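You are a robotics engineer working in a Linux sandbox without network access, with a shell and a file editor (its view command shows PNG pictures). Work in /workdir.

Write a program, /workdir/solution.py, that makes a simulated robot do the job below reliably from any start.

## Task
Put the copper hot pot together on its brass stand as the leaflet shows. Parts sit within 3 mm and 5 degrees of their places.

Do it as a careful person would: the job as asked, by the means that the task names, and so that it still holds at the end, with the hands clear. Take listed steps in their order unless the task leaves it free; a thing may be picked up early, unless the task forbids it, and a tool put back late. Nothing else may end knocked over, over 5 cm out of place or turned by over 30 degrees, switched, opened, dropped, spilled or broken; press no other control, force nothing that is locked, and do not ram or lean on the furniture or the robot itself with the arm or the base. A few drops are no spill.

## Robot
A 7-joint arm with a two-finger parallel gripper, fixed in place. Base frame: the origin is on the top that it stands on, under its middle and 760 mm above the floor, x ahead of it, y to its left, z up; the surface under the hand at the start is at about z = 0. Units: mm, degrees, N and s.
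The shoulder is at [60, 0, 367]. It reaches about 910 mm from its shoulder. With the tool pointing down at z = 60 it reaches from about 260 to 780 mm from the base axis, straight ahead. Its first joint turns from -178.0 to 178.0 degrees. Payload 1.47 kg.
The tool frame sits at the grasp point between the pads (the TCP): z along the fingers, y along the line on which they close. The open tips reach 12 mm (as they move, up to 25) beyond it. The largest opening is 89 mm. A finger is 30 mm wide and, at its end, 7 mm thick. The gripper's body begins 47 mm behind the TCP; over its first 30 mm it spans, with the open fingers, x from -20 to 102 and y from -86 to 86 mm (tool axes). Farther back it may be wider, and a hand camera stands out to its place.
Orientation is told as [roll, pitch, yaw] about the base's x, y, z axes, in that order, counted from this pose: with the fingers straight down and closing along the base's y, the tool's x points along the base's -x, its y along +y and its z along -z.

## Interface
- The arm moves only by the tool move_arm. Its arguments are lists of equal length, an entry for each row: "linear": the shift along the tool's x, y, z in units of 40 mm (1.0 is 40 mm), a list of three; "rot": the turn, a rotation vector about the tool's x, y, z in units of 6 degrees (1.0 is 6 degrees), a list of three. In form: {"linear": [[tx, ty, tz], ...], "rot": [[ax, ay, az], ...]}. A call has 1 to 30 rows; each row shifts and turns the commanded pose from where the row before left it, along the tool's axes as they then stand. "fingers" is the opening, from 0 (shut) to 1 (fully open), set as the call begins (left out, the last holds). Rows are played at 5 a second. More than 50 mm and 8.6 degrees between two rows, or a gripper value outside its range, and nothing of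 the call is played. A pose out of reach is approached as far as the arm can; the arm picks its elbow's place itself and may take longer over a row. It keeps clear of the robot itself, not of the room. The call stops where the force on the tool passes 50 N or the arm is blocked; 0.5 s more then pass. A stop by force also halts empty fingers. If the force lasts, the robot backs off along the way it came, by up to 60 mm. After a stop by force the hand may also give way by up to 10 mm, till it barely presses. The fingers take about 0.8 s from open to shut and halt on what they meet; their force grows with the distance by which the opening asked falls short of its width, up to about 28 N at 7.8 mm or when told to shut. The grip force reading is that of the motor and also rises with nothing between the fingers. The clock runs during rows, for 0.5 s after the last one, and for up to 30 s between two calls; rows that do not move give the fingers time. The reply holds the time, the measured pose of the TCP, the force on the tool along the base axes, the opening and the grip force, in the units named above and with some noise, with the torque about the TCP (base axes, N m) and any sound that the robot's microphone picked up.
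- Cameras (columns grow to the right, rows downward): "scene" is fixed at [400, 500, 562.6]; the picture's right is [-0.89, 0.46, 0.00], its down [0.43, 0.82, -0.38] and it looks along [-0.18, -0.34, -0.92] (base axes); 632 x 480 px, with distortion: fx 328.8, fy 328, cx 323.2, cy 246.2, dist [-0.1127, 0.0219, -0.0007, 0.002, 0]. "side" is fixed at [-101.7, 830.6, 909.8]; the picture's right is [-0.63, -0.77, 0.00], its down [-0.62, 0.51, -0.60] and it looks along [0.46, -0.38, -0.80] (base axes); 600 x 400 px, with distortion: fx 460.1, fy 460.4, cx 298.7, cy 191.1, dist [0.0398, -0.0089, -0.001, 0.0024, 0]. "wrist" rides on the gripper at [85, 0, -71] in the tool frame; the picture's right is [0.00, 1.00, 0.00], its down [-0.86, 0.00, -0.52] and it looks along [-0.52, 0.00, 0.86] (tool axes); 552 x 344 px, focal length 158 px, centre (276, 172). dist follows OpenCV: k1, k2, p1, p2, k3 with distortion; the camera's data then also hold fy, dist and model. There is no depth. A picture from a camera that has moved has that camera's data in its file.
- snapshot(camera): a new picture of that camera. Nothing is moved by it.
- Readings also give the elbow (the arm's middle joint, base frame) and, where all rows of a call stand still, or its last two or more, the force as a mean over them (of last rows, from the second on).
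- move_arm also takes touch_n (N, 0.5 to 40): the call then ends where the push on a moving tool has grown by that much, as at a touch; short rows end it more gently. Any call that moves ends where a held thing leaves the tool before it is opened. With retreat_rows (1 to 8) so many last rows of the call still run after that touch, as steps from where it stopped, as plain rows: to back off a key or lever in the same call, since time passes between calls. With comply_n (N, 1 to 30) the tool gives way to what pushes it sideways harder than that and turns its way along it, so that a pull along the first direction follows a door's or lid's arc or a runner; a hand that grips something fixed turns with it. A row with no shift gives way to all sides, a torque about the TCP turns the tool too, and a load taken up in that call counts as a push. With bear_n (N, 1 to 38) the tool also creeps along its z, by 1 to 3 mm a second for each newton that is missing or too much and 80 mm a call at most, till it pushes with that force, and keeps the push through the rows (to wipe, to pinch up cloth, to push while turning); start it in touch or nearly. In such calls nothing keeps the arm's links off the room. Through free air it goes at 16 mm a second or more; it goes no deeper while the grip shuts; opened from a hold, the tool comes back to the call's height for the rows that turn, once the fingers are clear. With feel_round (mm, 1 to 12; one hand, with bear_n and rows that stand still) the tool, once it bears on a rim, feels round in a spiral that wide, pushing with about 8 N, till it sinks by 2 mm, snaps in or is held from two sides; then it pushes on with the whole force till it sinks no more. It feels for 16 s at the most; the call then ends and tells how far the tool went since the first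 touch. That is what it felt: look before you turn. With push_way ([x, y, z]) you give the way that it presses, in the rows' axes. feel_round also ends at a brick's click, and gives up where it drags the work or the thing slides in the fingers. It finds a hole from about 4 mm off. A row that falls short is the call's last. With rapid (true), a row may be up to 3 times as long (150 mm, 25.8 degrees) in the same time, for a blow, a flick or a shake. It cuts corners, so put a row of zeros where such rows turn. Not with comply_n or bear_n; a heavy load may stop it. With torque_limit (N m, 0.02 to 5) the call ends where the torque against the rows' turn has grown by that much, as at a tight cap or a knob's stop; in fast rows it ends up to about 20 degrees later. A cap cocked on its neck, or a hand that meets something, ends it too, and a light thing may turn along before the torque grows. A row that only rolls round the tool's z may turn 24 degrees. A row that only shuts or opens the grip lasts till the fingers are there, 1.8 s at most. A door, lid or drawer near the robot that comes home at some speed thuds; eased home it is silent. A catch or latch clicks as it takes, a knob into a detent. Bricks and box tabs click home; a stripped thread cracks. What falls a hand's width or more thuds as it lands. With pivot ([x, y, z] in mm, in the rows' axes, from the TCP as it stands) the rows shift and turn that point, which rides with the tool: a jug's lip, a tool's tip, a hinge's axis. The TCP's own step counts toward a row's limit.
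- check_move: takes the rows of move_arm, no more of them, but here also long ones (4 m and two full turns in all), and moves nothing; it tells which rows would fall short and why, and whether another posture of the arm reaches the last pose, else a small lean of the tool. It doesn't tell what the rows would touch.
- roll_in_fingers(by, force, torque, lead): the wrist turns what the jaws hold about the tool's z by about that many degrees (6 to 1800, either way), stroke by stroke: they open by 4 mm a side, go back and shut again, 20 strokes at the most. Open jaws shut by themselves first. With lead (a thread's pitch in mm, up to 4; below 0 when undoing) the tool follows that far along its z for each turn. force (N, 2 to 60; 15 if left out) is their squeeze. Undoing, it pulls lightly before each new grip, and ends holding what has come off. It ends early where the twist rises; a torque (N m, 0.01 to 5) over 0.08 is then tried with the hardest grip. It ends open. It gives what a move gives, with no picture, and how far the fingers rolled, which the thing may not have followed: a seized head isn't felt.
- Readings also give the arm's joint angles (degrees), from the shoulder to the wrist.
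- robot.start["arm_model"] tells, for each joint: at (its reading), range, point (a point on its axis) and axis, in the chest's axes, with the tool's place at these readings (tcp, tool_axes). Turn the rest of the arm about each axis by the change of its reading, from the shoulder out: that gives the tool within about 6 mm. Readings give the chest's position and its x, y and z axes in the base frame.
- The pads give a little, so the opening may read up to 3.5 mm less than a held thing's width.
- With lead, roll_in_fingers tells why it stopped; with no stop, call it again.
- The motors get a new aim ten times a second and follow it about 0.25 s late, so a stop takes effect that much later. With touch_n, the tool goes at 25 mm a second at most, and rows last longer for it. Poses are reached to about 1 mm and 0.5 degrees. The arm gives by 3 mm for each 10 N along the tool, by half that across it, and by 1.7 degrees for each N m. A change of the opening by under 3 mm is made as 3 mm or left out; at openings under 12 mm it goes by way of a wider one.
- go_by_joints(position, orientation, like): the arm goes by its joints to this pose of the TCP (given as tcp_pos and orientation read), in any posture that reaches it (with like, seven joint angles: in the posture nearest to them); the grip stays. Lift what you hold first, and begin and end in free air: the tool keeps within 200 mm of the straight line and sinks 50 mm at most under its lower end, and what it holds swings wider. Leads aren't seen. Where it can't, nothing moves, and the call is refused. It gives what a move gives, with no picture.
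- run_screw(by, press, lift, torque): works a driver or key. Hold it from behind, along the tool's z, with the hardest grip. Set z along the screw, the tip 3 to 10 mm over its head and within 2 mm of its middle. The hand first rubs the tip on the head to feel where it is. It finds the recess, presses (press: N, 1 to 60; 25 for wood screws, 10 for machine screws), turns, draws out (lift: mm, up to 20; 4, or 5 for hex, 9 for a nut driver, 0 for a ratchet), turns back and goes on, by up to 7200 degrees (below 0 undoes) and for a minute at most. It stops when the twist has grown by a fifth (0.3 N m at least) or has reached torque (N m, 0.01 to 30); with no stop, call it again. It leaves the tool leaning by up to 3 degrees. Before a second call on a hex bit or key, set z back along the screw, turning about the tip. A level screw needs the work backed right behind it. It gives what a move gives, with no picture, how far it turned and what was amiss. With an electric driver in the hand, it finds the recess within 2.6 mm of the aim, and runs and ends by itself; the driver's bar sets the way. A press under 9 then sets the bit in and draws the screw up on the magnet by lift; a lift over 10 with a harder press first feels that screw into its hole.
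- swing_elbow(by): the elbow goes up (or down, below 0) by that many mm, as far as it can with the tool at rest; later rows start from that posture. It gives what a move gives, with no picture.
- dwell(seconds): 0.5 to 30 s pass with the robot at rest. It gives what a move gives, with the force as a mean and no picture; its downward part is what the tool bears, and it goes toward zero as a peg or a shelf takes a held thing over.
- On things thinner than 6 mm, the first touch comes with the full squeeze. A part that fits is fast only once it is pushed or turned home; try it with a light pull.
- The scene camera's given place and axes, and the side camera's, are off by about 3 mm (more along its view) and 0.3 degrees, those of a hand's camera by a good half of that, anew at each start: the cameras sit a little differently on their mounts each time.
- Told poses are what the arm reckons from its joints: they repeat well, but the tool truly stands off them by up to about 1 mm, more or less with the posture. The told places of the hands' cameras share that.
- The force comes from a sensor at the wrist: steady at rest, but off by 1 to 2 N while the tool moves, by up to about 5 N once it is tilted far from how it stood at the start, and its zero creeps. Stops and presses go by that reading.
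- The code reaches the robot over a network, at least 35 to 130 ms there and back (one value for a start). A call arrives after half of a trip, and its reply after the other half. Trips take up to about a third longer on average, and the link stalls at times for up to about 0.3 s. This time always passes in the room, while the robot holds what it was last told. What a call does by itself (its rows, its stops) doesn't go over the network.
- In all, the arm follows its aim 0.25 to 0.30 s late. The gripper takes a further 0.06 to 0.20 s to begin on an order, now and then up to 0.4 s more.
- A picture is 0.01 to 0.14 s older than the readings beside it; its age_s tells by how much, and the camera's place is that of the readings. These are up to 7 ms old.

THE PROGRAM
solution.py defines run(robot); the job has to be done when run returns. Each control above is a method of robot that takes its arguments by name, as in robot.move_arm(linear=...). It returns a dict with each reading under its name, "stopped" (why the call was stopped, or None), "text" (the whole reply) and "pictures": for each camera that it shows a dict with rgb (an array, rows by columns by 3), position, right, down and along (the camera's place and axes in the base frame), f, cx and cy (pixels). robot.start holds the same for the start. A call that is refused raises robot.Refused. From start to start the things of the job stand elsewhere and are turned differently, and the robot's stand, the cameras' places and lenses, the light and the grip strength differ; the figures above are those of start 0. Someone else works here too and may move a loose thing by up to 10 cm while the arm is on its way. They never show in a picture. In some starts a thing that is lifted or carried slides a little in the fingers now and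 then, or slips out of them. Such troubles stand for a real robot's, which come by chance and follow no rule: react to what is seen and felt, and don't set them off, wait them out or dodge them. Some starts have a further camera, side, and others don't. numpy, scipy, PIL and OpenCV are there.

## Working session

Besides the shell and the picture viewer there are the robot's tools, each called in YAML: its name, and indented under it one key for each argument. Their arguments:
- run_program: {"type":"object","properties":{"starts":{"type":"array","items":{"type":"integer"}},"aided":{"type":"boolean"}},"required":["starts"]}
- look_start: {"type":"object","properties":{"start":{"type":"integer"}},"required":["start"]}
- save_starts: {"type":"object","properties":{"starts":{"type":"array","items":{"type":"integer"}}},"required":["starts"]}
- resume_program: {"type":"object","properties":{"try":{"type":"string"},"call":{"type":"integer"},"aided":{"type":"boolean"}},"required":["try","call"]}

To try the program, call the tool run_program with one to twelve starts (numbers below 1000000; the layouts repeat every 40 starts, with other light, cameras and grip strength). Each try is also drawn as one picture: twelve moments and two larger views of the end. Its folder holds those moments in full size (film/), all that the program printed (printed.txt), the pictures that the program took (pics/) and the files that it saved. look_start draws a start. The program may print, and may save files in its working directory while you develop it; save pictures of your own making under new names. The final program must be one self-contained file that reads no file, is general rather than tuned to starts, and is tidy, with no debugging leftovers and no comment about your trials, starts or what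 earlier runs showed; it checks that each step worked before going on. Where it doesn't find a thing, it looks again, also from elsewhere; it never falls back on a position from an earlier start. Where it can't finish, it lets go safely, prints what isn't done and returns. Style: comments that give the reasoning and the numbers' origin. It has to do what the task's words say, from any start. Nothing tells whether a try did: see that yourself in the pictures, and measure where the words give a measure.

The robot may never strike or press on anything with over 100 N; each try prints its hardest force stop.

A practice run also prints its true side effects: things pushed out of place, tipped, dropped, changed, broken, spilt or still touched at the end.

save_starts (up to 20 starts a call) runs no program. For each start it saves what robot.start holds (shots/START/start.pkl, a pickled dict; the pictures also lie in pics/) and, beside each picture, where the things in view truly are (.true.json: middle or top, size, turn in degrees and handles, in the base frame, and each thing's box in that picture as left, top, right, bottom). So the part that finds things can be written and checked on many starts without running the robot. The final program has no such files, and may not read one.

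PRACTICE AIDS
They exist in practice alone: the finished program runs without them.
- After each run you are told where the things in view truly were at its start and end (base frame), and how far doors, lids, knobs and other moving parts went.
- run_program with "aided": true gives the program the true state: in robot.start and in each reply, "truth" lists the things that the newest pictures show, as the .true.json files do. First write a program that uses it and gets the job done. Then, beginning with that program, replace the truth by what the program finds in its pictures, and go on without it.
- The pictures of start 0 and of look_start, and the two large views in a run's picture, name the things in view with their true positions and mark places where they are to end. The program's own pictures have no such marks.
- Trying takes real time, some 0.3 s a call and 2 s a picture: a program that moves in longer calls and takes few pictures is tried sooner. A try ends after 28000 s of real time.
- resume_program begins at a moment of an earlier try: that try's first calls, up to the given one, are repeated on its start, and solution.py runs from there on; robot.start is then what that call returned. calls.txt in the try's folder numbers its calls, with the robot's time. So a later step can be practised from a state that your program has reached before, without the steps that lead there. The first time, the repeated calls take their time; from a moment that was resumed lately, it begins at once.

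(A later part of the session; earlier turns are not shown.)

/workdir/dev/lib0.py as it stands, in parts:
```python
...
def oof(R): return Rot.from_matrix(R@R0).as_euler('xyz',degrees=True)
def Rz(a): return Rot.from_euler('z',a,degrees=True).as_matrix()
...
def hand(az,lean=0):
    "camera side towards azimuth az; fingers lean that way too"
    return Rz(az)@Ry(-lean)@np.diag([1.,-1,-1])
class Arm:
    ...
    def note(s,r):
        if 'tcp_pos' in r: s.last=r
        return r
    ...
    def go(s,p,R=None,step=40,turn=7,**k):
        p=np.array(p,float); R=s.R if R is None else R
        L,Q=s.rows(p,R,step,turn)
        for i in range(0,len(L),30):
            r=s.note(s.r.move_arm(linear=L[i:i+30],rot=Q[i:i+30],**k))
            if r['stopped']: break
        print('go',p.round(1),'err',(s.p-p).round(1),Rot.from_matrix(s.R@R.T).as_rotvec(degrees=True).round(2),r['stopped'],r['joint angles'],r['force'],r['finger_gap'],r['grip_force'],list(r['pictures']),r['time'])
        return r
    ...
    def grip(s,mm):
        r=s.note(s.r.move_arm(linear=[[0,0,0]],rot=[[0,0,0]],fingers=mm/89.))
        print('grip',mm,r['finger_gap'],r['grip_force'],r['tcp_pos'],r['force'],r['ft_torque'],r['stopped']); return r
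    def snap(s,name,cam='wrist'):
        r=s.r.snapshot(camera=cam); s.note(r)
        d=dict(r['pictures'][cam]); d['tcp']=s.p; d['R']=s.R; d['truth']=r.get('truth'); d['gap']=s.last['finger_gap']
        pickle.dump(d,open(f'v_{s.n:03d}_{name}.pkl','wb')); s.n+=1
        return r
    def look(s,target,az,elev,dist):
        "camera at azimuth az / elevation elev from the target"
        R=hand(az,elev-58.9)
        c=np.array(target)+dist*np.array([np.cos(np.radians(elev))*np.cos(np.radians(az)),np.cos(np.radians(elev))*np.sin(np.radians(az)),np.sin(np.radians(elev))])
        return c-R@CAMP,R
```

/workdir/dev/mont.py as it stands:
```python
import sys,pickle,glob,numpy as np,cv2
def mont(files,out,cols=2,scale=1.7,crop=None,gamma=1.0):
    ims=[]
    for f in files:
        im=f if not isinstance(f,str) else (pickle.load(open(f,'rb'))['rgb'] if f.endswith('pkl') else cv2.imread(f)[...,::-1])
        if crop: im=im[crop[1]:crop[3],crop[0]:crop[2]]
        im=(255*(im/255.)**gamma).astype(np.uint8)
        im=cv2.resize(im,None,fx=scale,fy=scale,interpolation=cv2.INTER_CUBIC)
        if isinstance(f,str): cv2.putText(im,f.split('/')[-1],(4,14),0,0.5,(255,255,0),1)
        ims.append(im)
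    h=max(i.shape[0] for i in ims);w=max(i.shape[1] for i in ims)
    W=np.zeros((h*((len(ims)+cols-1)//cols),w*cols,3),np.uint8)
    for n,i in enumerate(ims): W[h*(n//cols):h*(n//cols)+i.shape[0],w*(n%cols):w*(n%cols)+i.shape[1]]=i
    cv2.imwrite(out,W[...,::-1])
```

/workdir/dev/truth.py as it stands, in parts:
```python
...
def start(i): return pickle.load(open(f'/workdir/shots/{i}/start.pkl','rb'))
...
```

View /tmp/a.png

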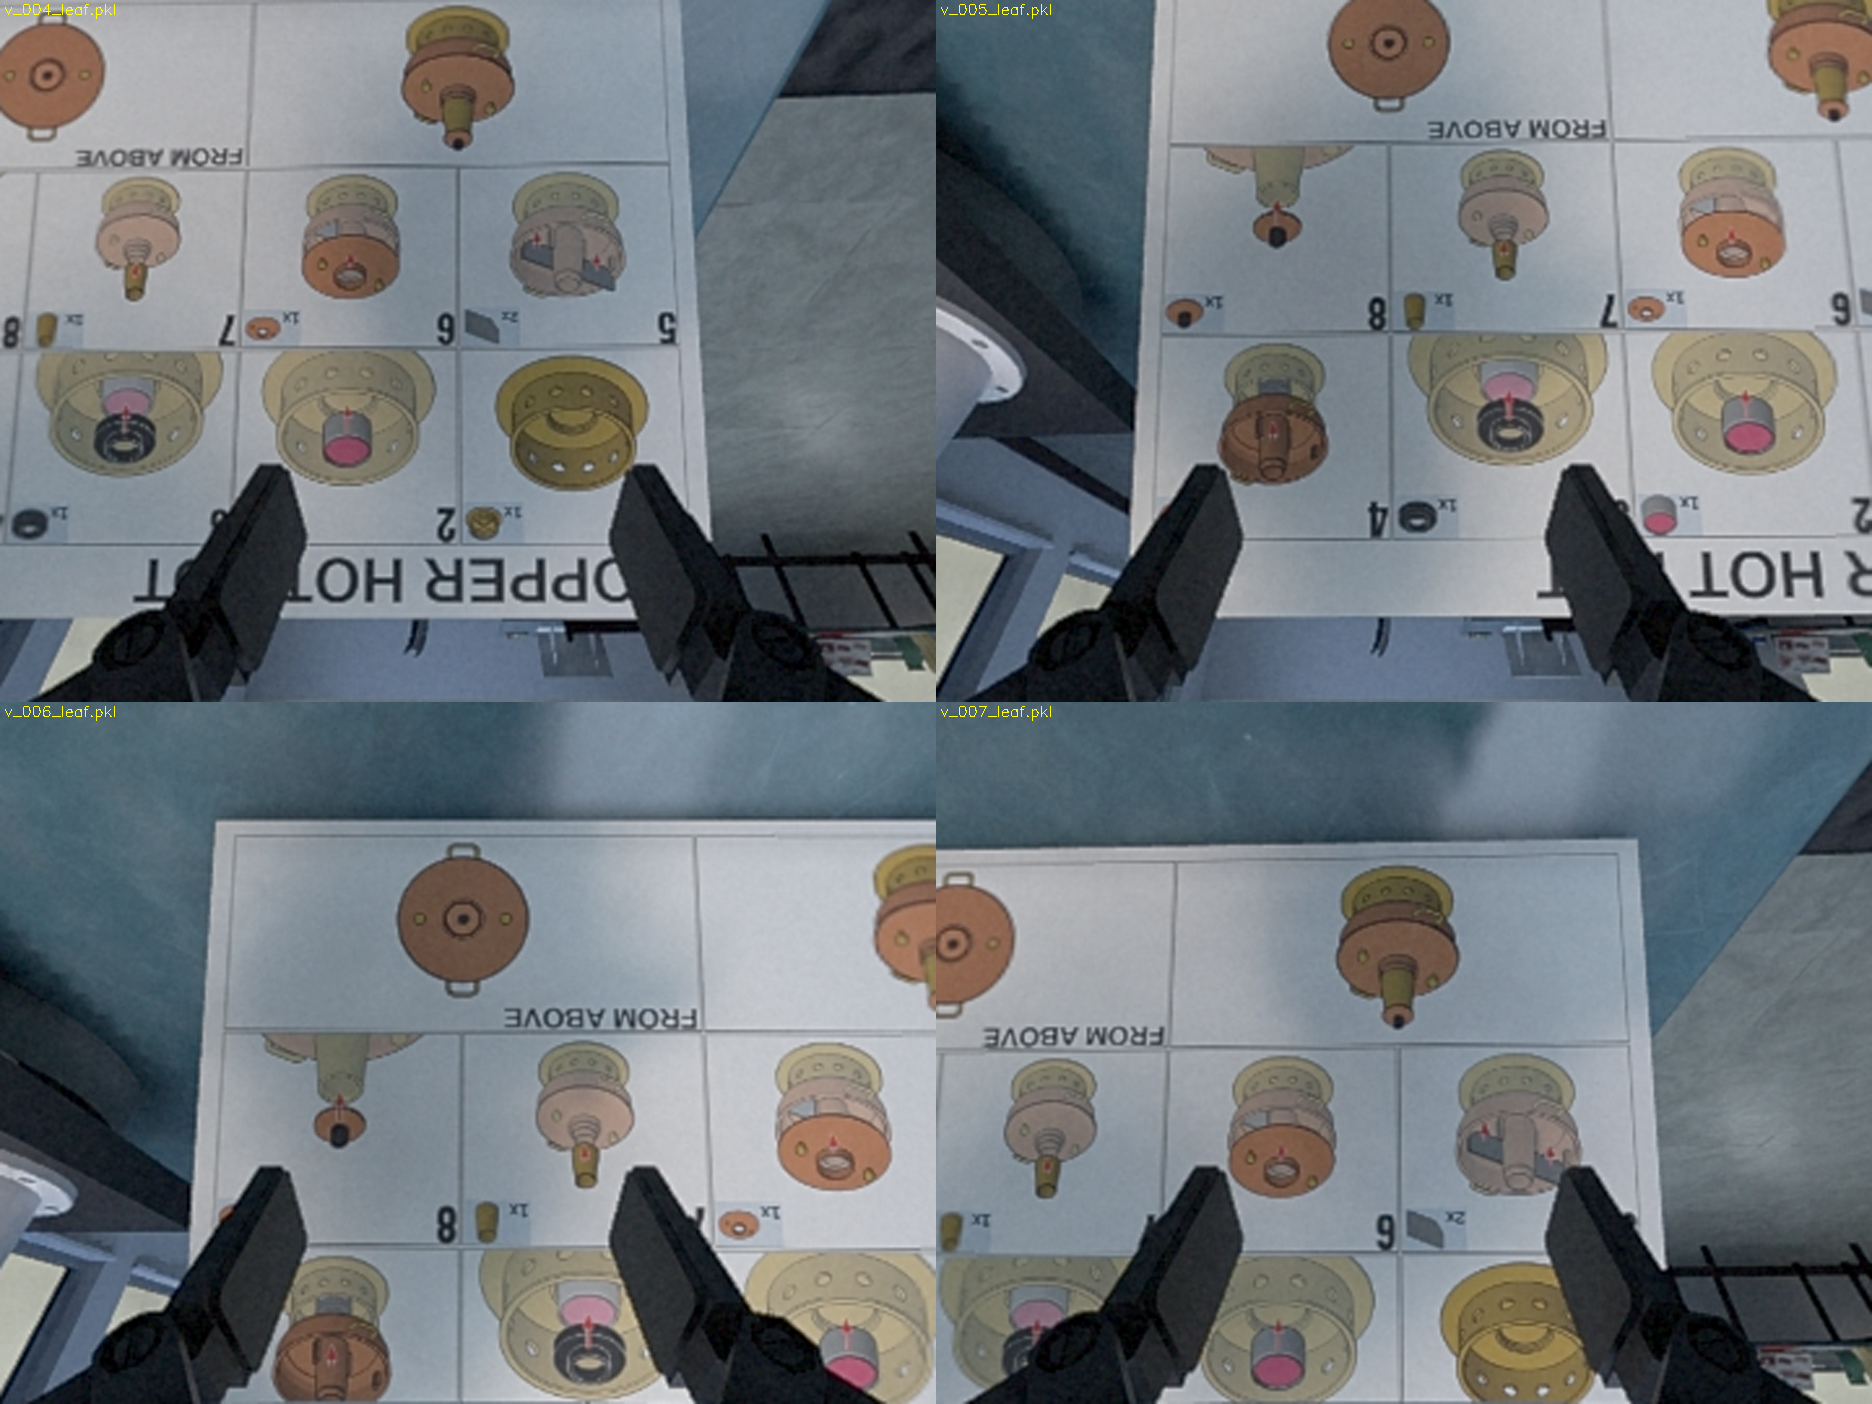

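View /tmp/b.png

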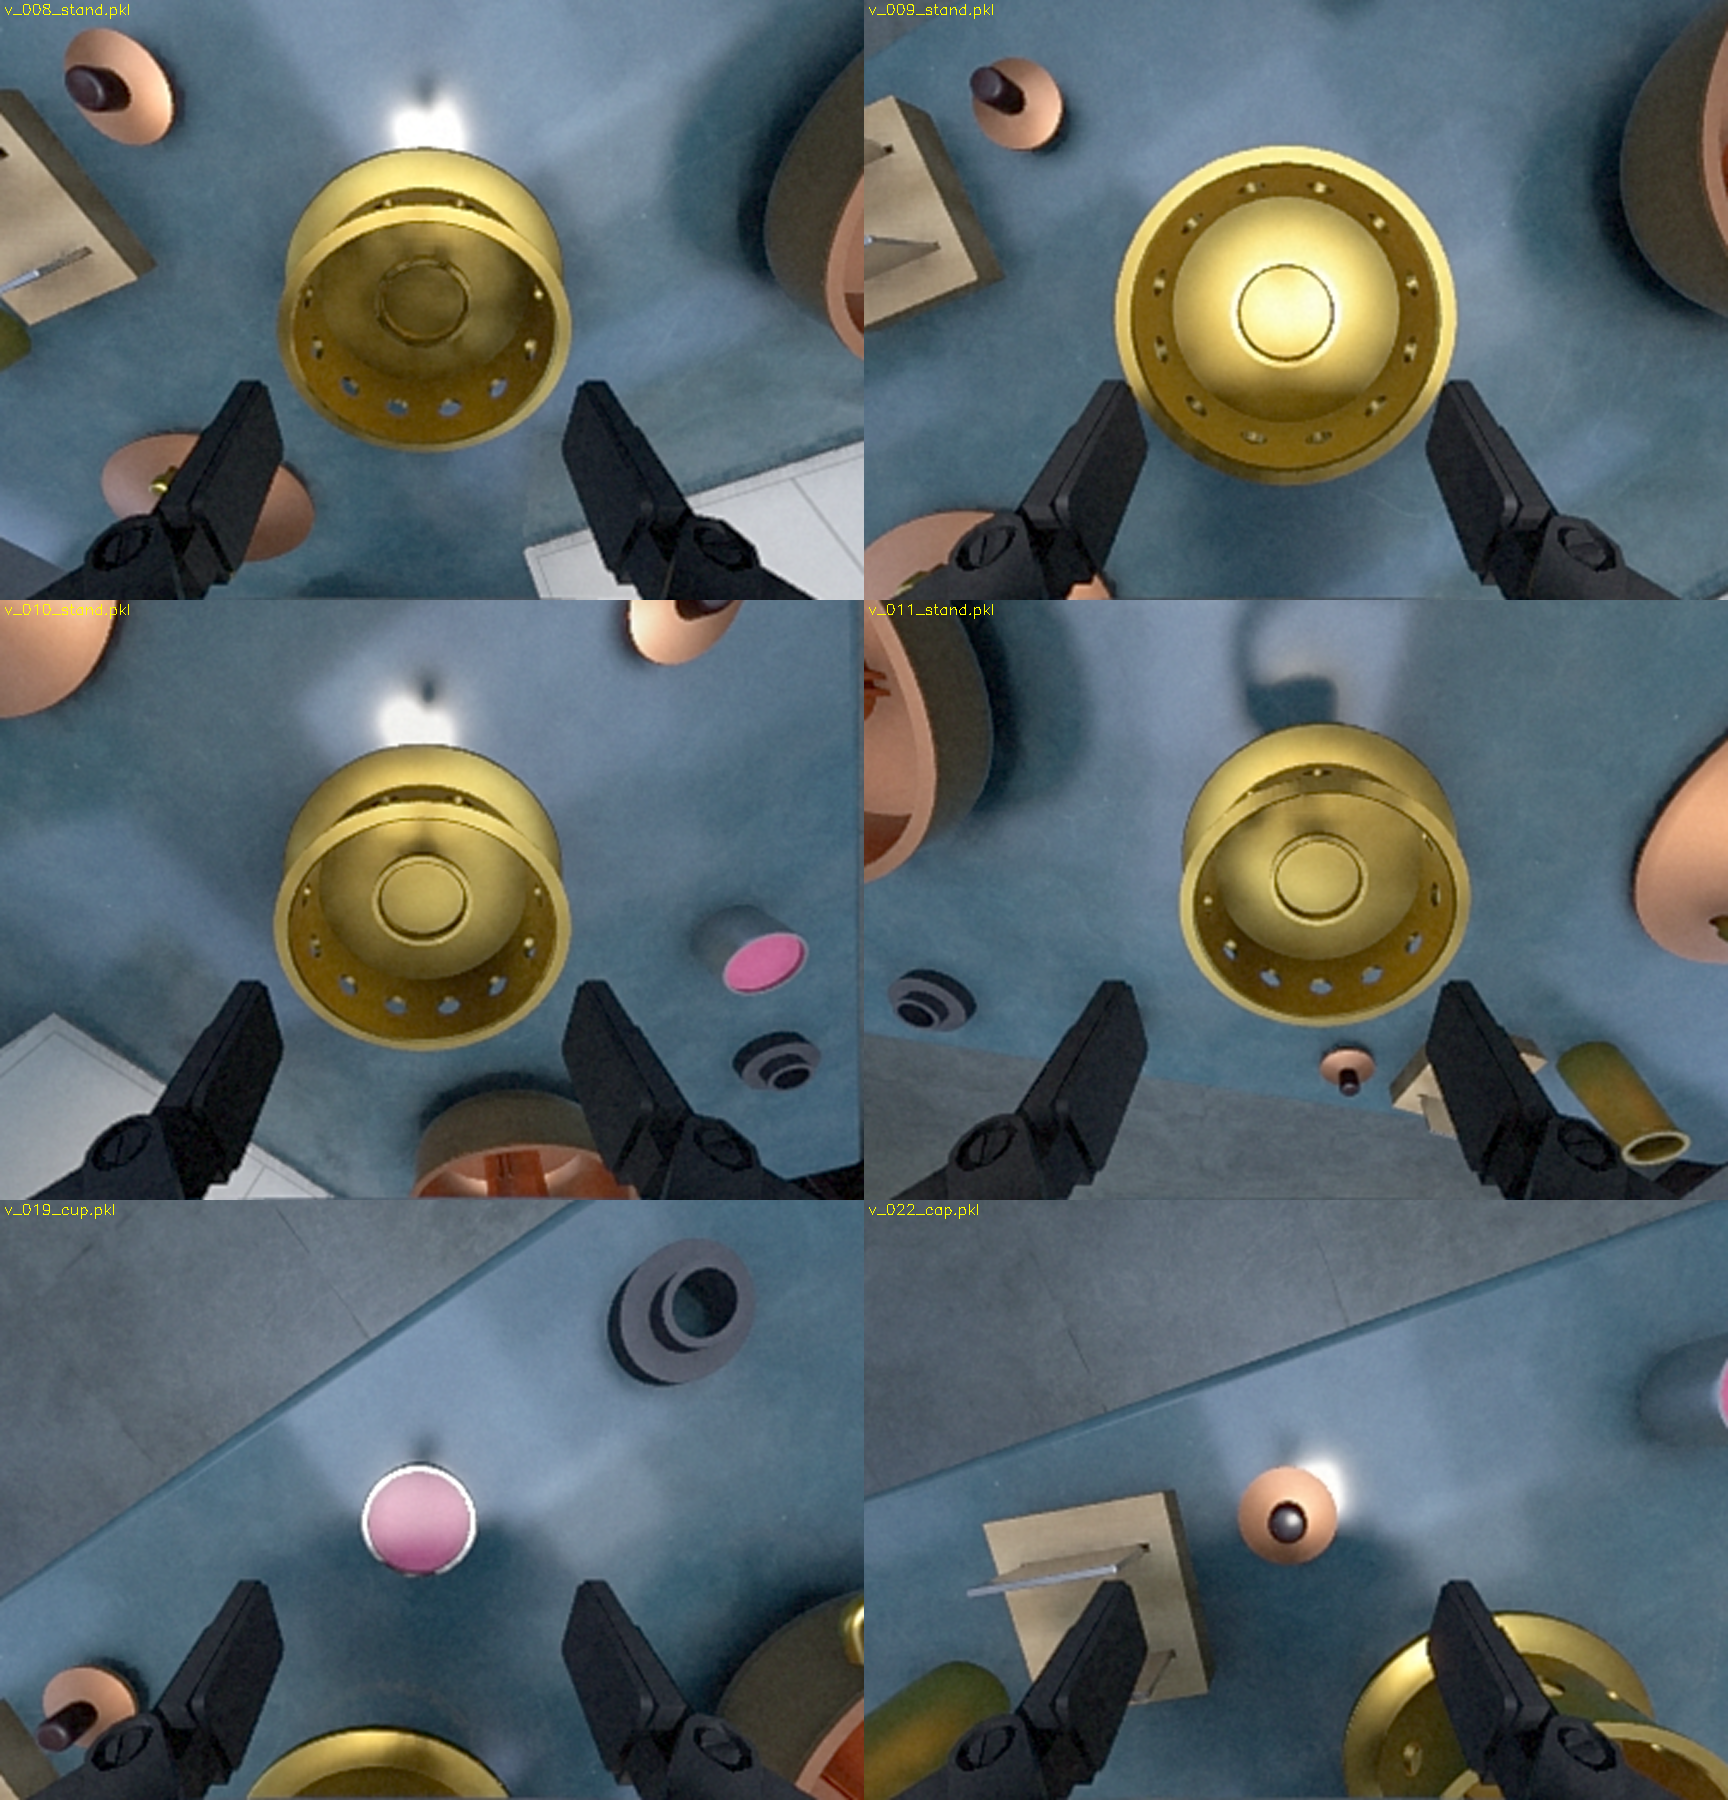

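```bash
cd /workdir/dev; python3 -c "
from mont import *
g=lambda p:sorted(glob.glob('../runs/004_start0/v_*'+p+'*'))
mont(g('rack')[1:]+g('flue')[1:2]+g('lid')[1:]+g('pot')[-1:],'/tmp/b.png',3,3.2,(176,70,376,270),0.7)
"
```

```text
(no output)
```

View /tmp/b.png

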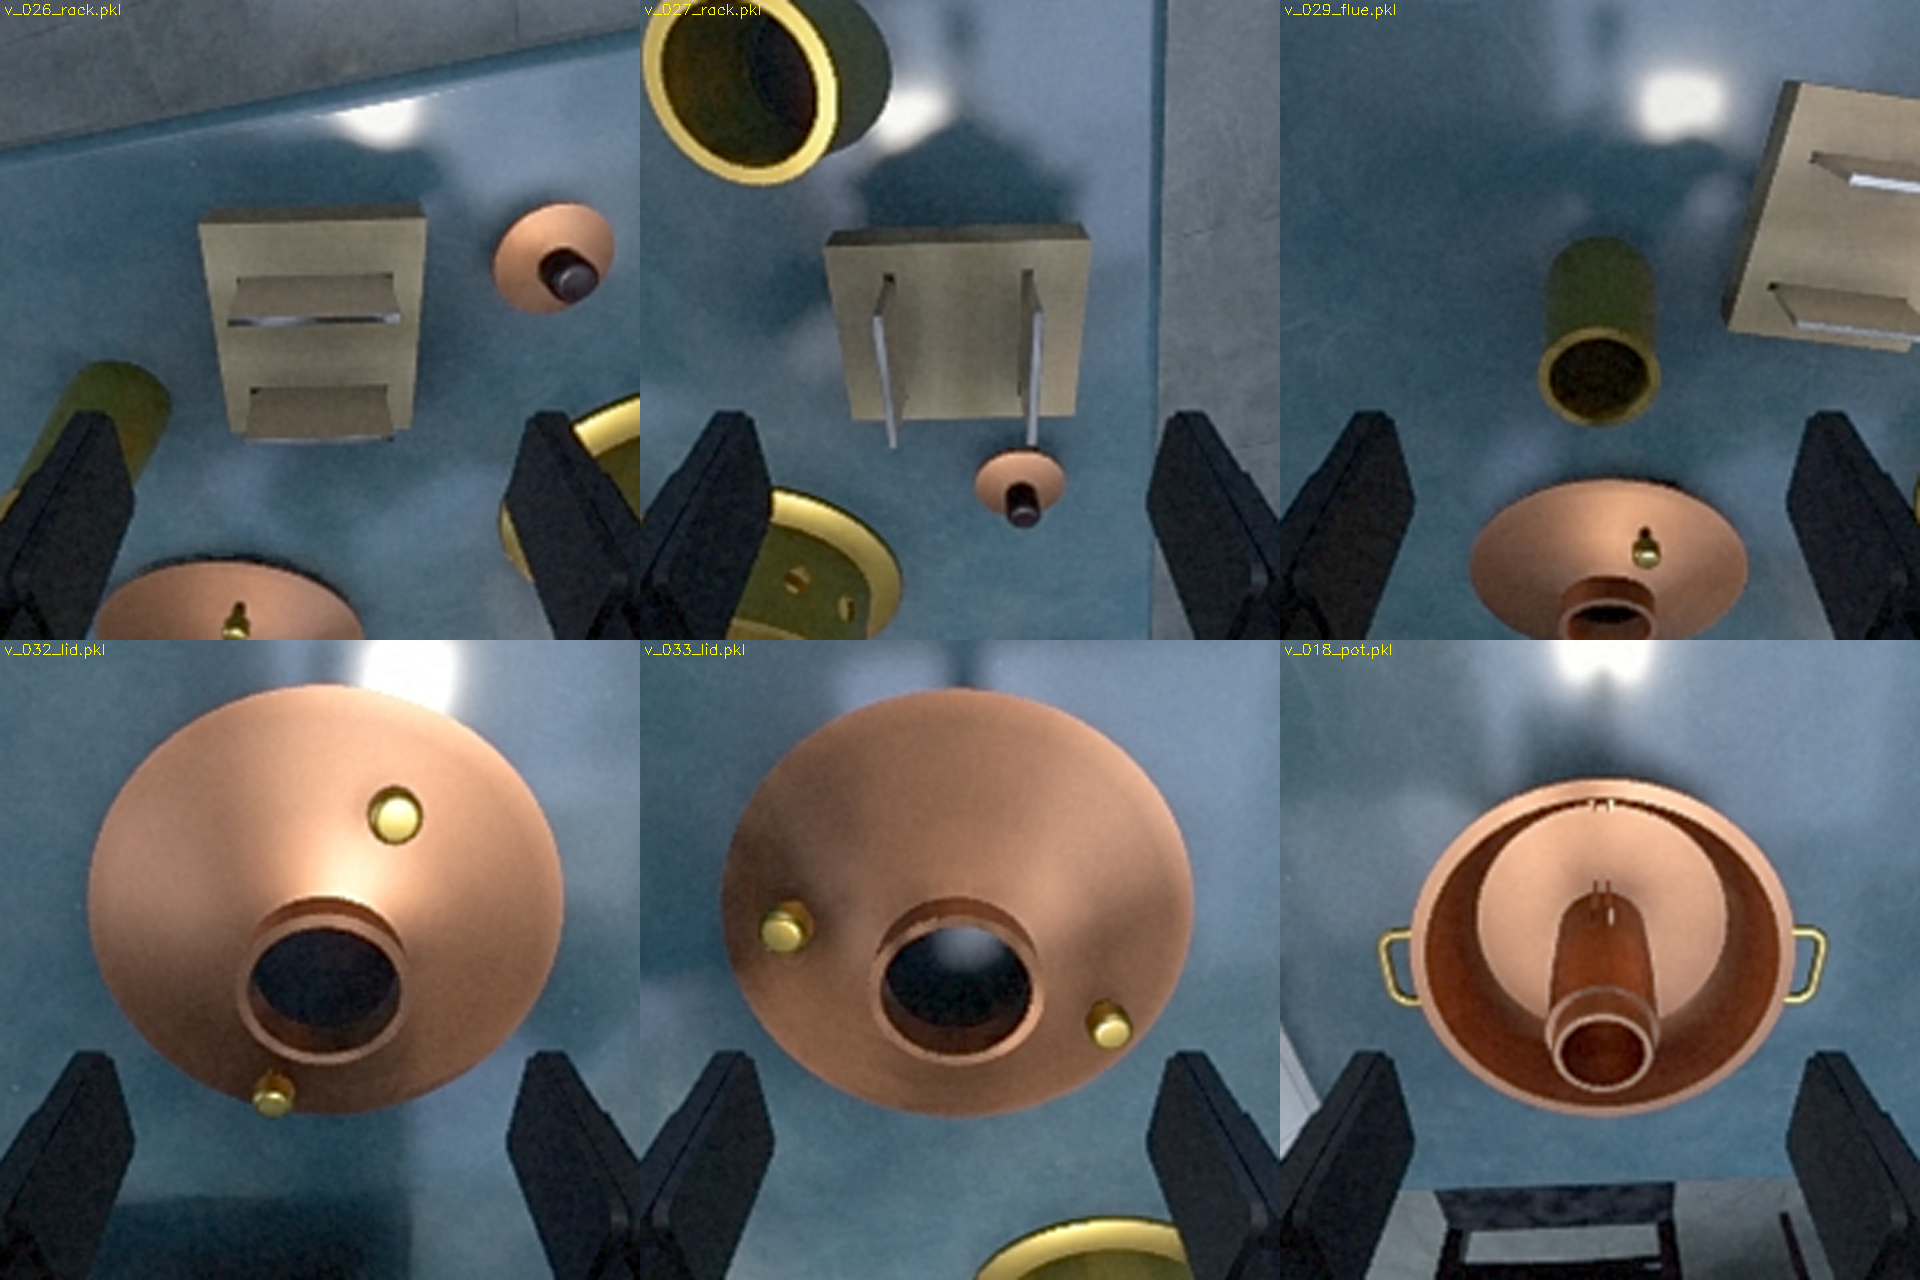

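```bash
cd /workdir; cat >> dev/lib0.py <<'E'
from scipy.optimize import least_squares
class Kin:
    def __init__(s,start):
        m=start['arm_model']; s.at=np.array(m['at']); s.pt=np.array(m['point'])+start['chest position']; s.ax=np.array(m['axis'])
        s.tcp=np.array(m['tcp'])+start['chest position']; s.Rt=np.array(m['tool_axes']).T
    def fk(s,q):
        p,R=s.tcp,s.Rt
        M=Rot.from_rotvec(s.ax*(np.array(q)-s.at)[:,None],degrees=True).as_matrix()
        for i in range(6,-1,-1):
            p=M[i]@(p-s.pt[i])+s.pt[i]; R=M[i]@R
        return p,R
    def ik(s,p,R):
        az=np.degrees(np.arctan2(p[1],p[0]-60)); h=np.degrees(np.arctan2(R[0,1],-R[1,1]))
        q0=[az,20,110,0,45,(az-h+180)%360-180]
        full=lambda x:np.insert(x,2,0)
        def f(x):
            a,B=s.fk(full(x)); return np.r_[a-p,3*Rot.from_matrix(B@R.T).as_rotvec(degrees=True)]
        r=least_squares(f,q0); return full(r.x),np.abs(r.fun).max()
def tip(g): return 12+np.sqrt(55**2-(35.465-(88.8-g)/2)**2)-42.04
def truths(r):
    T={}
    for t in r['truth']:
        n=t['name'].split()[-1]
        T[n+('2' if n in T else '')]=t
    return T
E
cat > dev/e2.py <<'E'
def run(robot):
    a=Arm(robot); K=Kin(robot.start); T=truths(robot.start)
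    def J(p,R):
        q,e=K.ik(np.array(p,float),R)
        try: r=a.note(robot.go_by_joints(position=list(map(float,p)),orientation=oof(R).tolist(),like=q.tolist()))
        except robot.Refused as x:
            print('refused',x,q.round(),e); return
        print('J',np.round(p),q.round(),round(e,2),r['joint angles'],(a.p-p).round(1),r['stopped'],r['force'],r['finger_gap'],r['time'])
    AZ=lambda c:np.degrees(np.arctan2(c[1],c[0]-60))
    a.go([a.p[0],a.p[1],380])
    st=np.array(T['stand']['centre'])
    J([st[0],st[1],380],hand(AZ(st))); a.snap('over')
    J([st[0],st[1],330],hand(AZ(st),30)); a.snap('over')
    pt=np.array(T['pot']['centre']); y=T['pot']['yaw']-180
    J([pt[0],pt[1],250],hand(AZ(pt)))
    for az,el,d in ((y,60,200),(y,85,185),(y+90,85,185),(y+90,60,200),(y+45,60,200),(y+120,40,220)):
        J(*a.look(pt,az,el,d)); a.snap('pot')
    u=Rz(y)[:,0]
    J(pt+u*50+[0,0,100],hand(y+90)); a.grip(20);  a.go(pt+u*50+[0,0,45]); a.snap('pot'); a.go(pt+u*50+[0,0,100]);
    J(pt-u*50+[0,0,100],hand(y+180));  a.go(pt-u*50+[0,0,45]); a.snap('pot'); a.go(pt-u*50+[0,0,150]);
    C=robot.start['pictures']['scene']
    for n,g,ztip,dist in (('divider',24,32,110),('cap',50,14,110),('ring',75,3,110),('cup',70,15,110),('flue',70,45,130),('lid',75,27,230),('pot',70,90,260)):
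        c=np.array(T[n]['centre']); az=AZ(c)
        if n=='divider': az=az+(T[n]['yaw']-az+90)%180-90
        J([c[0],c[1],220],hand(az)); a.grip(g)
        z=ztip+24
        a.go([c[0],c[1],z+40],hand(az)); a.snap(n+'_pre'); a.go([c[0],c[1],z],hand(az),touch_n=5); a.snap(n+'_at')
        a.grip(0); a.snap(n+'_shut'); print(robot.dwell(seconds=1)['text'][:200])
        a.go([c[0],c[1],z+30],step=8); print(robot.dwell(seconds=1)['text'][:200]); a.snap(n+'_up')
        a.go([c[0],c[1],330],step=25)
        d=C['along']-0.45*C['down']; d/=np.linalg.norm(d)
        P=C['position']+d*dist+[0,0,z-c[2]]; 
        h=np.degrees(np.arctan2(-d[1],-d[0]))
        J(P,hand(h-(90 if n=='divider' else 0))); r=a.snap(n+'_side','scene'); print(truths(r).get(n),a.p)
        if n!='divider':
            J(P,hand(h,20 if n=='pot' else 45)); r=a.snap(n+'_under','scene');  print(truths(r).get(n),a.p)
            J(P,hand(h))
        J([c[0],c[1],330],hand(az)); a.go([c[0],c[1],z+20],hand(az),step=25);a.go([c[0],c[1],z+15],hand(az)); a.go([c[0],c[1],z],hand(az),touch_n=4); a.grip(g); a.go([c[0],c[1],220])
E
cat dev/lib0.py dev/e2.py > solution.py
```

```text
(no output)
```

run_program:
  starts: [9]
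  aided: true

```text
start 9: the program ran to its end; ended at 252 s after 192 calls; force stops 0; side effects: hp pot on the floor; picture: runs/005_start9/film.png
truly, at the start (base frame, mm): steel fuel cup middle [589.0, -310.0, 15.0], turned 157.0 degrees; black flame ring middle [561.0, -463.0, 10.0], turned -85.0 degrees; copper chimney pot middle [398.0, -557.0, 56.0], turned 87.0 degrees; steel divider middle [612.0, -165.0, 27.0], turned -90.0 degrees; steel divider middle [564.0, -164.0, 27.0], turned 90.0 degrees; copper ring lid middle [403.0, -13.0, 19.0], turned 99.0 degrees; brass flue middle [350.0, -163.0, 33.0], turned 47.0 degrees; damper cap middle [635.0, -3.0, 15.0], turned 14.0 degrees; leaflet middle [109.0, -456.0, 133.0], turned 101.0 degrees; brass burner stand middle [454.0, -296.0, 29.0], turned 85.0 degrees
truly, at the end (base frame, mm): steel fuel cup middle [553.0, -306.0, 15.0], turned 141.0 degrees; black flame ring middle [561.0, -463.0, 10.0], turned -84.0 degrees; copper chimney pot middle [807.0, -447.0, -705.0], turned 94.0 degrees; steel divider middle [611.0, -165.0, 27.0], turned -90.0 degrees; steel divider middle [564.0, -164.0, 27.0], turned 90.0 degrees; copper ring lid middle [405.0, -13.0, 19.0], turned 102.0 degrees; brass flue middle [349.0, -162.0, 33.0], turned 43.0 degrees; damper cap middle [600.0, -5.0, 15.0], turned 166.0 degrees; leaflet middle [109.0, -456.0, 133.0], turned 101.0 degrees; brass burner stand middle [454.0, -296.0, 29.0], turned 85.0 degrees
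-0.8] [0.2, 0.2, 0.3] 70.0 0.1 [] 223.2
grip 0 42.8 28.2 [398.3, -557.8, 114.1] [0.4, 0.5, 1.6] [-0.08, 0.27, -0.01] None
time: 226.5
tcp_pos: [398.3, -557.8, 114.1]
orientation: [0.0, -0.1, 121.3]
force: [0.6, 0.1, 1.1]
mean force: [0.56, -0.63, 0.73]
ft_torque: [-0.15, 0.26, 0.02]
finger_gap: 42.8
grip_force: 27.5
join
go [ 398. -557.  144.] err [-0.3  0.1 -0.2] [0.09 0.05 0.  ] None [-57.5, 47.7, -1.7, 77.6, 1.5, 54.9, -0.8] [0.4, 0.0, -5.4] 42.8 27.7 [] 227.9
time: 229.5
tcp_pos: [397.8, -557.1, 143.9]
orientation: [0.0, -0.2, 121.3]
force: [0.0, 0.3, -5.2]
mean force: [-0.02, 0.27, -5.07]
ft_torque: [-0.05, -0.01, 0.0]
finger_gap: 42.8
grip_force: 28.3
jo
go [ 398. -557.  330.] err [-0.5  0.3  0. ] [0. 0. 0.] None [-57.1, 39.1, -2.9, 61.1, 1.8, 80.1, -0.9] [0.1, 0.4, -4.8] 42.8 27.4 [] 231.9
J [294. 419. 564.] [ 61.   8.   0.  68.   0. 105.  -5.] 0.0 [54.5, 8.1, 7.3, 67.3, -1.1, 104.9, -3.9] [ 0.6 -0.7 -0.1] None [0.1, 0.0, -4.8] 41.2 235.8
{'name': 'copper chimney pot', 'centre': [294.0, 419.0, 499.0], 'size': [164.0, 207.0, 112.0], 'yaw': -159.0, 'tilt': 3, 'foot_top_z': [438.0, 561.0]} [294.8 418.6 564.1]
J [294. 419. 564.] [ 60. -12.   0.  97.   2.  75.  -6.] 0.0 [57.7, -11.9, 1.9, 97.0, 2.3, 75.2, -5.9] [0.1 0.1 0. ] None [0.4, -0.1, -5.4] 36.0 238.6
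{'name': 'copper chimney pot', 'centre': [295.0, 422.0, 490.0], 'size': [164.0, 207.0, 112.0], 'yaw': -160.0, 'tilt': 5, 'foot_top_z': [423.0, 558.0]} [294.3 419.4 564.2]
J [294. 419. 564.] [ 61.   8.   0.  68.   0. 105.  -5.] 0.0 [58.0, 7.8, 3.3, 67.7, -0.5, 104.3, -4.3] [-0.   0.1  0.3] None [0.6, -0.3, -4.8] 36.0 240.2
J [ 398. -557.  330.] [-59.  39.   0.  61.   0.  80.   0.] 0.0 [-28.5, 13.1, 1.5, 96.9, -1.4, 70.5, -0.5] [140.1 305.7  18.3] the held thing left the tool; the commanded pose is now the measured one [-2.9, -7.5, -3.4] 0.0 242.8
go [ 398. -557.  134.] err [13.4  8.2 -2.7] [ 0.63 -1.02  1.15] None [-51.1, 49.2, -9.3, 77.8, 10.2, 53.8, -5.7] [0.5, 0.6, 0.2] 0.0 20.1 [] 246.5
go [ 398. -557.  129.] err [-0.7 -0.1 -0.6] [0.19 0.46 0.15] None [-51.4, 49.8, -10.4, 77.4, 9.5, 54.0, -5.2] [0.3, 0.3, 0.1] 0.0 20.3 [] 247.5
go [ 398. -557.  114.] err [ 0.3 -0.1  0.2] [-0.09 -0.05 -0.35] None [-51.5, 50.9, -10.2, 78.0, 10.0, 51.8, -5.0] [0.4, 0.1, 0.3] 0.0 20.2 [] 248.7
grip 70 70.0 0.1 [398.3, -557.1, 114.3] [0.3, 0.0, 0.2] [-0.01, 0.04, 0.01] None
go [ 398. -557.  220.] err [-0.4  0.4  0.1] [-0.09 -0.05 -0.  ] None [-50.9, 42.0, -11.6, 75.2, 8.6, 63.4, -4.3] [0.0, 0.1, 0.3] 70.0 0.0 [] 251.6
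```

```bash
cd /workdir; grep -E "^grip|mean force|^\{|refus|left|stopped" runs/005_start9/printed.txt | cut -c1-220; cd dev; python3 -c "
from mont import *
g=lambda p:sorted(glob.glob('../runs/005_start9/v_*'+p+'*'))
mont(g('pot.'),'/tmp/a.png',3,2.4,(146,50,406,290),0.7)
mont(sorted(g('_side')+g('_under')),'/tmp/b.png',4,1.5,(156,0,476,240),0.6)
"
```

```text
grip 20 20.4 0.2 [395.2, -606.8, 156.1] [0.1, 0.3, 0.1] [-0.04, 0.02, -0.01] None
grip 24 24.4 0.1 [612.1, -165.3, 220.0] [0.2, 0.0, 0.1] [-0.01, 0.02, 0.01] None
grip 0 2.8 25.0 [612.5, -165.2, 55.6] [0.0, 0.3, 0.1] [-0.06, -0.02, 0.0] None
mean force: [0.02, 0.22, 0.1]
grip_force: 25.0
mean force: [0.1, 0.04, -0.72]
grip_force: 25.1
refused it found no way there; nothing moved [ 62.  40.   0.  23.  -0. 108.  86.] 25.247508757436403
{'name': 'steel divider', 'centre': [611.0, -166.0, 300.0], 'size': [52.0, 3.0, 41.0], 'yaw': -90.0, 'tilt': 0, 'foot_top_z': [280.0, 321.0]} [ 611.1 -166.2  329.4]
grip 24 24.0 0.0 [611.4, -165.3, 55.4] [0.1, -0.1, 0.2] [0.02, 0.01, -0.01] None
grip 50 50.0 0.0 [635.2, -2.9, 220.0] [0.1, -0.3, -0.1] [0.04, 0.01, 0.0] None
grip 0 15.6 27.7 [635.2, -2.8, 38.6] [0.9, 0.5, 2.5] [-0.06, 0.02, -0.01] None
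mean force: [0.75, 0.48, 2.68]
grip_force: 28.2
mean force: [0.28, 0.11, -0.3]
grip_force: 28.5
go [635.  -3. 330.] err [  -0.9    0.3 -152.1] [ 0.  -0.1  0. ] stopped in row 5: the held thing left the tool; the commanded pose is now the measured one [-0.3, 29.8, 0.0, 102.1, 0.1, 48.1, -0.4] [0.4, 0.2, 0.3] 0.0 21.
refused it found no way there; nothing moved [ 62.  40.   0.  23.  -0. 108.  -3.] 23.626865500546288
{'name': 'damper cap', 'centre': [607.0, -6.0, 15.0], 'size': [42.0, 42.0, 30.0], 'yaw': 174.0, 'tilt': 126, 'foot_top_z': [-12.0, 43.0]} [634.1  -2.7 177.9]
{'name': 'damper cap', 'centre': [607.0, -6.0, 15.0], 'size': [42.0, 42.0, 30.0], 'yaw': 173.0, 'tilt': 124, 'foot_top_z': [-13.0, 43.0]} [357.  552.  560.5]
refused it found no way there; nothing moved [ 62.  40.   0.  23.  -0. 108.  -3.] 23.626865500546288
grip 50 49.6 0.2 [634.6, -3.1, 37.7] [0.3, -0.1, 0.1] [0.02, 0.03, -0.01] None
grip 75 74.8 0.2 [561.6, -463.2, 220.3] [0.1, -0.1, 0.3] [0.0, 0.02, -0.01] None
grip 0 51.2 27.8 [561.0, -462.8, 26.9] [0.3, 0.1, 0.4] [-0.01, 0.01, 0.0] None
mean force: [0.36, 0.22, 0.26]
grip_force: 28.2
mean force: [0.12, -0.07, -0.18]
grip_force: 27.3
refused it found no way there; nothing moved [ 62.  41.   0.  23.  -0. 108.  -3.] 22.05234489167044
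{'name': 'black flame ring', 'centre': [562.0, -464.0, 313.0], 'size': [52.0, 52.0, 20.0], 'yaw': -85.0, 'tilt': 0, 'foot_top_z': [303.0, 324.0]} [ 561.2 -463.2  328.8]
{'name': 'black flame ring', 'centre': [361.0, 564.0, 544.0], 'size': [52.0, 52.0, 20.0], 'yaw': 14.0, 'tilt': 45, 'foot_top_z': [511.0, 577.0]} [355.8 552.6 555.7]
refused it found no way there; nothing moved [ 62.  41.   0.  23.  -0. 108.  -3.] 22.05234489167044
grip 75 75.2 0.1 [560.4, -463.5, 26.5] [0.2, 0.1, 0.2] [-0.01, 0.03, 0.01] None
grip 70 70.4 0.0 [589.0, -309.6, 219.8] [-0.1, 0.0, 0.5] [0.0, -0.01, 0.01] None
grip 0 43.6 27.3 [589.0, -310.2, 39.5] [0.1, -0.2, 0.1] [0.0, 0.01, -0.01] None
mean force: [0.21, -0.07, 0.17]
grip_force: 27.8
mean force: [0.05, -0.01, -0.64]
grip_force: 28.0
refused it found no way there; nothing moved [ 62.  40.   0.  23.  -0. 108.  -3.] 23.890769864260356
{'name': 'steel fuel cup', 'centre': [589.0, -310.0, 306.0], 'size': [44.0, 44.0, 30.0], 'yaw': 157.0, 'tilt': 0, 'foot_top_z': [291.0, 321.0]} [ 588.8 -309.7  328.8]
{'name': 'steel fuel cup', 'centre': [363.0, 567.0, 545.0], 'size': [44.0, 44.0, 30.0], 'yaw': -104.0, 'tilt': 45, 'foot_top_z': [517.0, 574.0]} [355.8 551.8 562.7]
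refused it found no way there; nothing moved [ 62.  40.   0.  23.  -0. 108.  -3.] 23.890769864260356
go [ 589. -310.   39.] err [-0.5 -0.7  2.2] [-0.01 -0.22 -0.03] stopped in row 1: the force on the tool changed by as much as was asked; the commanded pose now lies on the row's line, as far along as the tool got [-29.2,
grip 70 69.6 0.1 [588.5, -310.7, 41.1] [-0.2, -0.1, 0.3] [0.01, -0.02, -0.02] None
grip 70 69.6 0.1 [350.1, -162.8, 219.9] [0.0, 0.0, 0.4] [-0.01, 0.0, 0.01] None
grip 0 37.6 28.0 [350.5, -163.1, 69.9] [0.2, 0.4, 0.3] [-0.04, 0.02, 0.0] None
mean force: [0.29, 0.55, 0.21]
grip_force: 27.9
mean force: [0.15, -0.18, -0.82]
grip_force: 27.6
refused it found no way there; nothing moved [ 62.  39.   0.  23.  -0. 111.  -4.] 19.721449794158108
{'name': 'brass flue', 'centre': [349.0, -163.0, 294.0], 'size': [46.0, 46.0, 66.0], 'yaw': 43.0, 'tilt': 0, 'foot_top_z': [261.0, 327.0]} [ 349.9 -162.8  330.7]
{'name': 'brass flue', 'centre': [358.0, 558.0, 544.0], 'size': [46.0, 46.0, 66.0], 'yaw': 142.0, 'tilt': 45, 'foot_top_z': [500.0, 588.0]} [346.7 534.8 570. ]
refused it found no way there; nothing moved [ 62.  39.   0.  23.  -0. 111.  -4.] 19.721449794158108
go [ 350. -163.   69.] err [-0.2  0.1  6.2] [0.54 0.15 0.04] stopped in row 1: the force on the tool changed by as much as was asked; the commanded pose now lies on the row's line, as far along as the tool got [-28.4, 12
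grip 70 70.4 0.0 [349.8, -162.9, 75.1] [0.1, 0.3, 0.1] [-0.06, 0.02, 0.0] None
grip 75 75.2 0.1 [403.3, -12.8, 220.5] [0.0, 0.4, 0.2] [-0.06, 0.01, 0.0] None
grip 0 52.8 27.3 [402.5, -13.3, 51.0] [-0.1, 0.5, 0.8] [0.21, 0.03, -0.02] None
mean force: [0.04, 0.07, 0.68]
grip_force: 27.3
mean force: [0.28, 0.22, -2.17]
grip_force: 27.1
{'name': 'copper ring lid', 'centre': [306.0, 447.0, 512.0], 'size': [164.0, 164.0, 37.0], 'yaw': 169.0, 'tilt': 2, 'foot_top_z': [492.0, 533.0]} [306.3 446.6 544.9]
{'name': 'copper ring lid', 'centre': [317.0, 467.0, 522.0], 'size': [164.0, 164.0, 37.0], 'yaw': 165.0, 'tilt': 44, 'foot_top_z': [440.0, 605.0]} [307.5 446.1 545.1]
go [403. -13.  51.] err [0.3 0.4 4.7] [ 0.3   0.09 -0.33] stopped in row 1: the force on the tool changed by as much as was asked; the commanded pose now lies on the row's line, as far along as the tool got [-3.2, 17.9, 
grip 75 74.8 0.0 [403.4, -12.6, 55.7] [0.5, -0.2, -0.2] [0.02, 0.07, 0.01] None
grip 70 70.0 0.0 [398.6, -557.0, 219.8] [0.1, -0.1, 0.2] [0.0, 0.02, 0.01] None
grip 0 42.8 28.2 [398.3, -557.8, 114.1] [0.4, 0.5, 1.6] [-0.08, 0.27, -0.01] None
mean force: [0.56, -0.63, 0.73]
grip_force: 27.5
mean force: [-0.02, 0.27, -5.07]
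grip_force: 28.3
{'name': 'copper chimney pot', 'centre': [294.0, 419.0, 499.0], 'size': [164.0, 207.0, 112.0], 'yaw': -159.0, 'tilt': 3, 'foot_top_z': [438.0, 561.0]} [294.8 418.6 564.1]
{'name': 'copper chimney pot', 'centre': [295.0, 422.0, 490.0], 'size': [164.0, 207.0, 112.0], 'yaw': -160.0, 'tilt': 5, 'foot_top_z': [423.0, 558.0]} [294.3 419.4 564.2]
J [ 398. -557.  330.] [-59.  39.   0.  61.   0.  80.   0.] 0.0 [-28.5, 13.1, 1.5, 96.9, -1.4, 70.5, -0.5] [140.1 305.7  18.3] the held thing left the tool; the commanded pose is now the measured one [-2.9, -7.5, -3.4] 0.
grip 70 70.0 0.1 [398.3, -557.1, 114.3] [0.3, 0.0, 0.2] [-0.01, 0.04, 0.01] None
```

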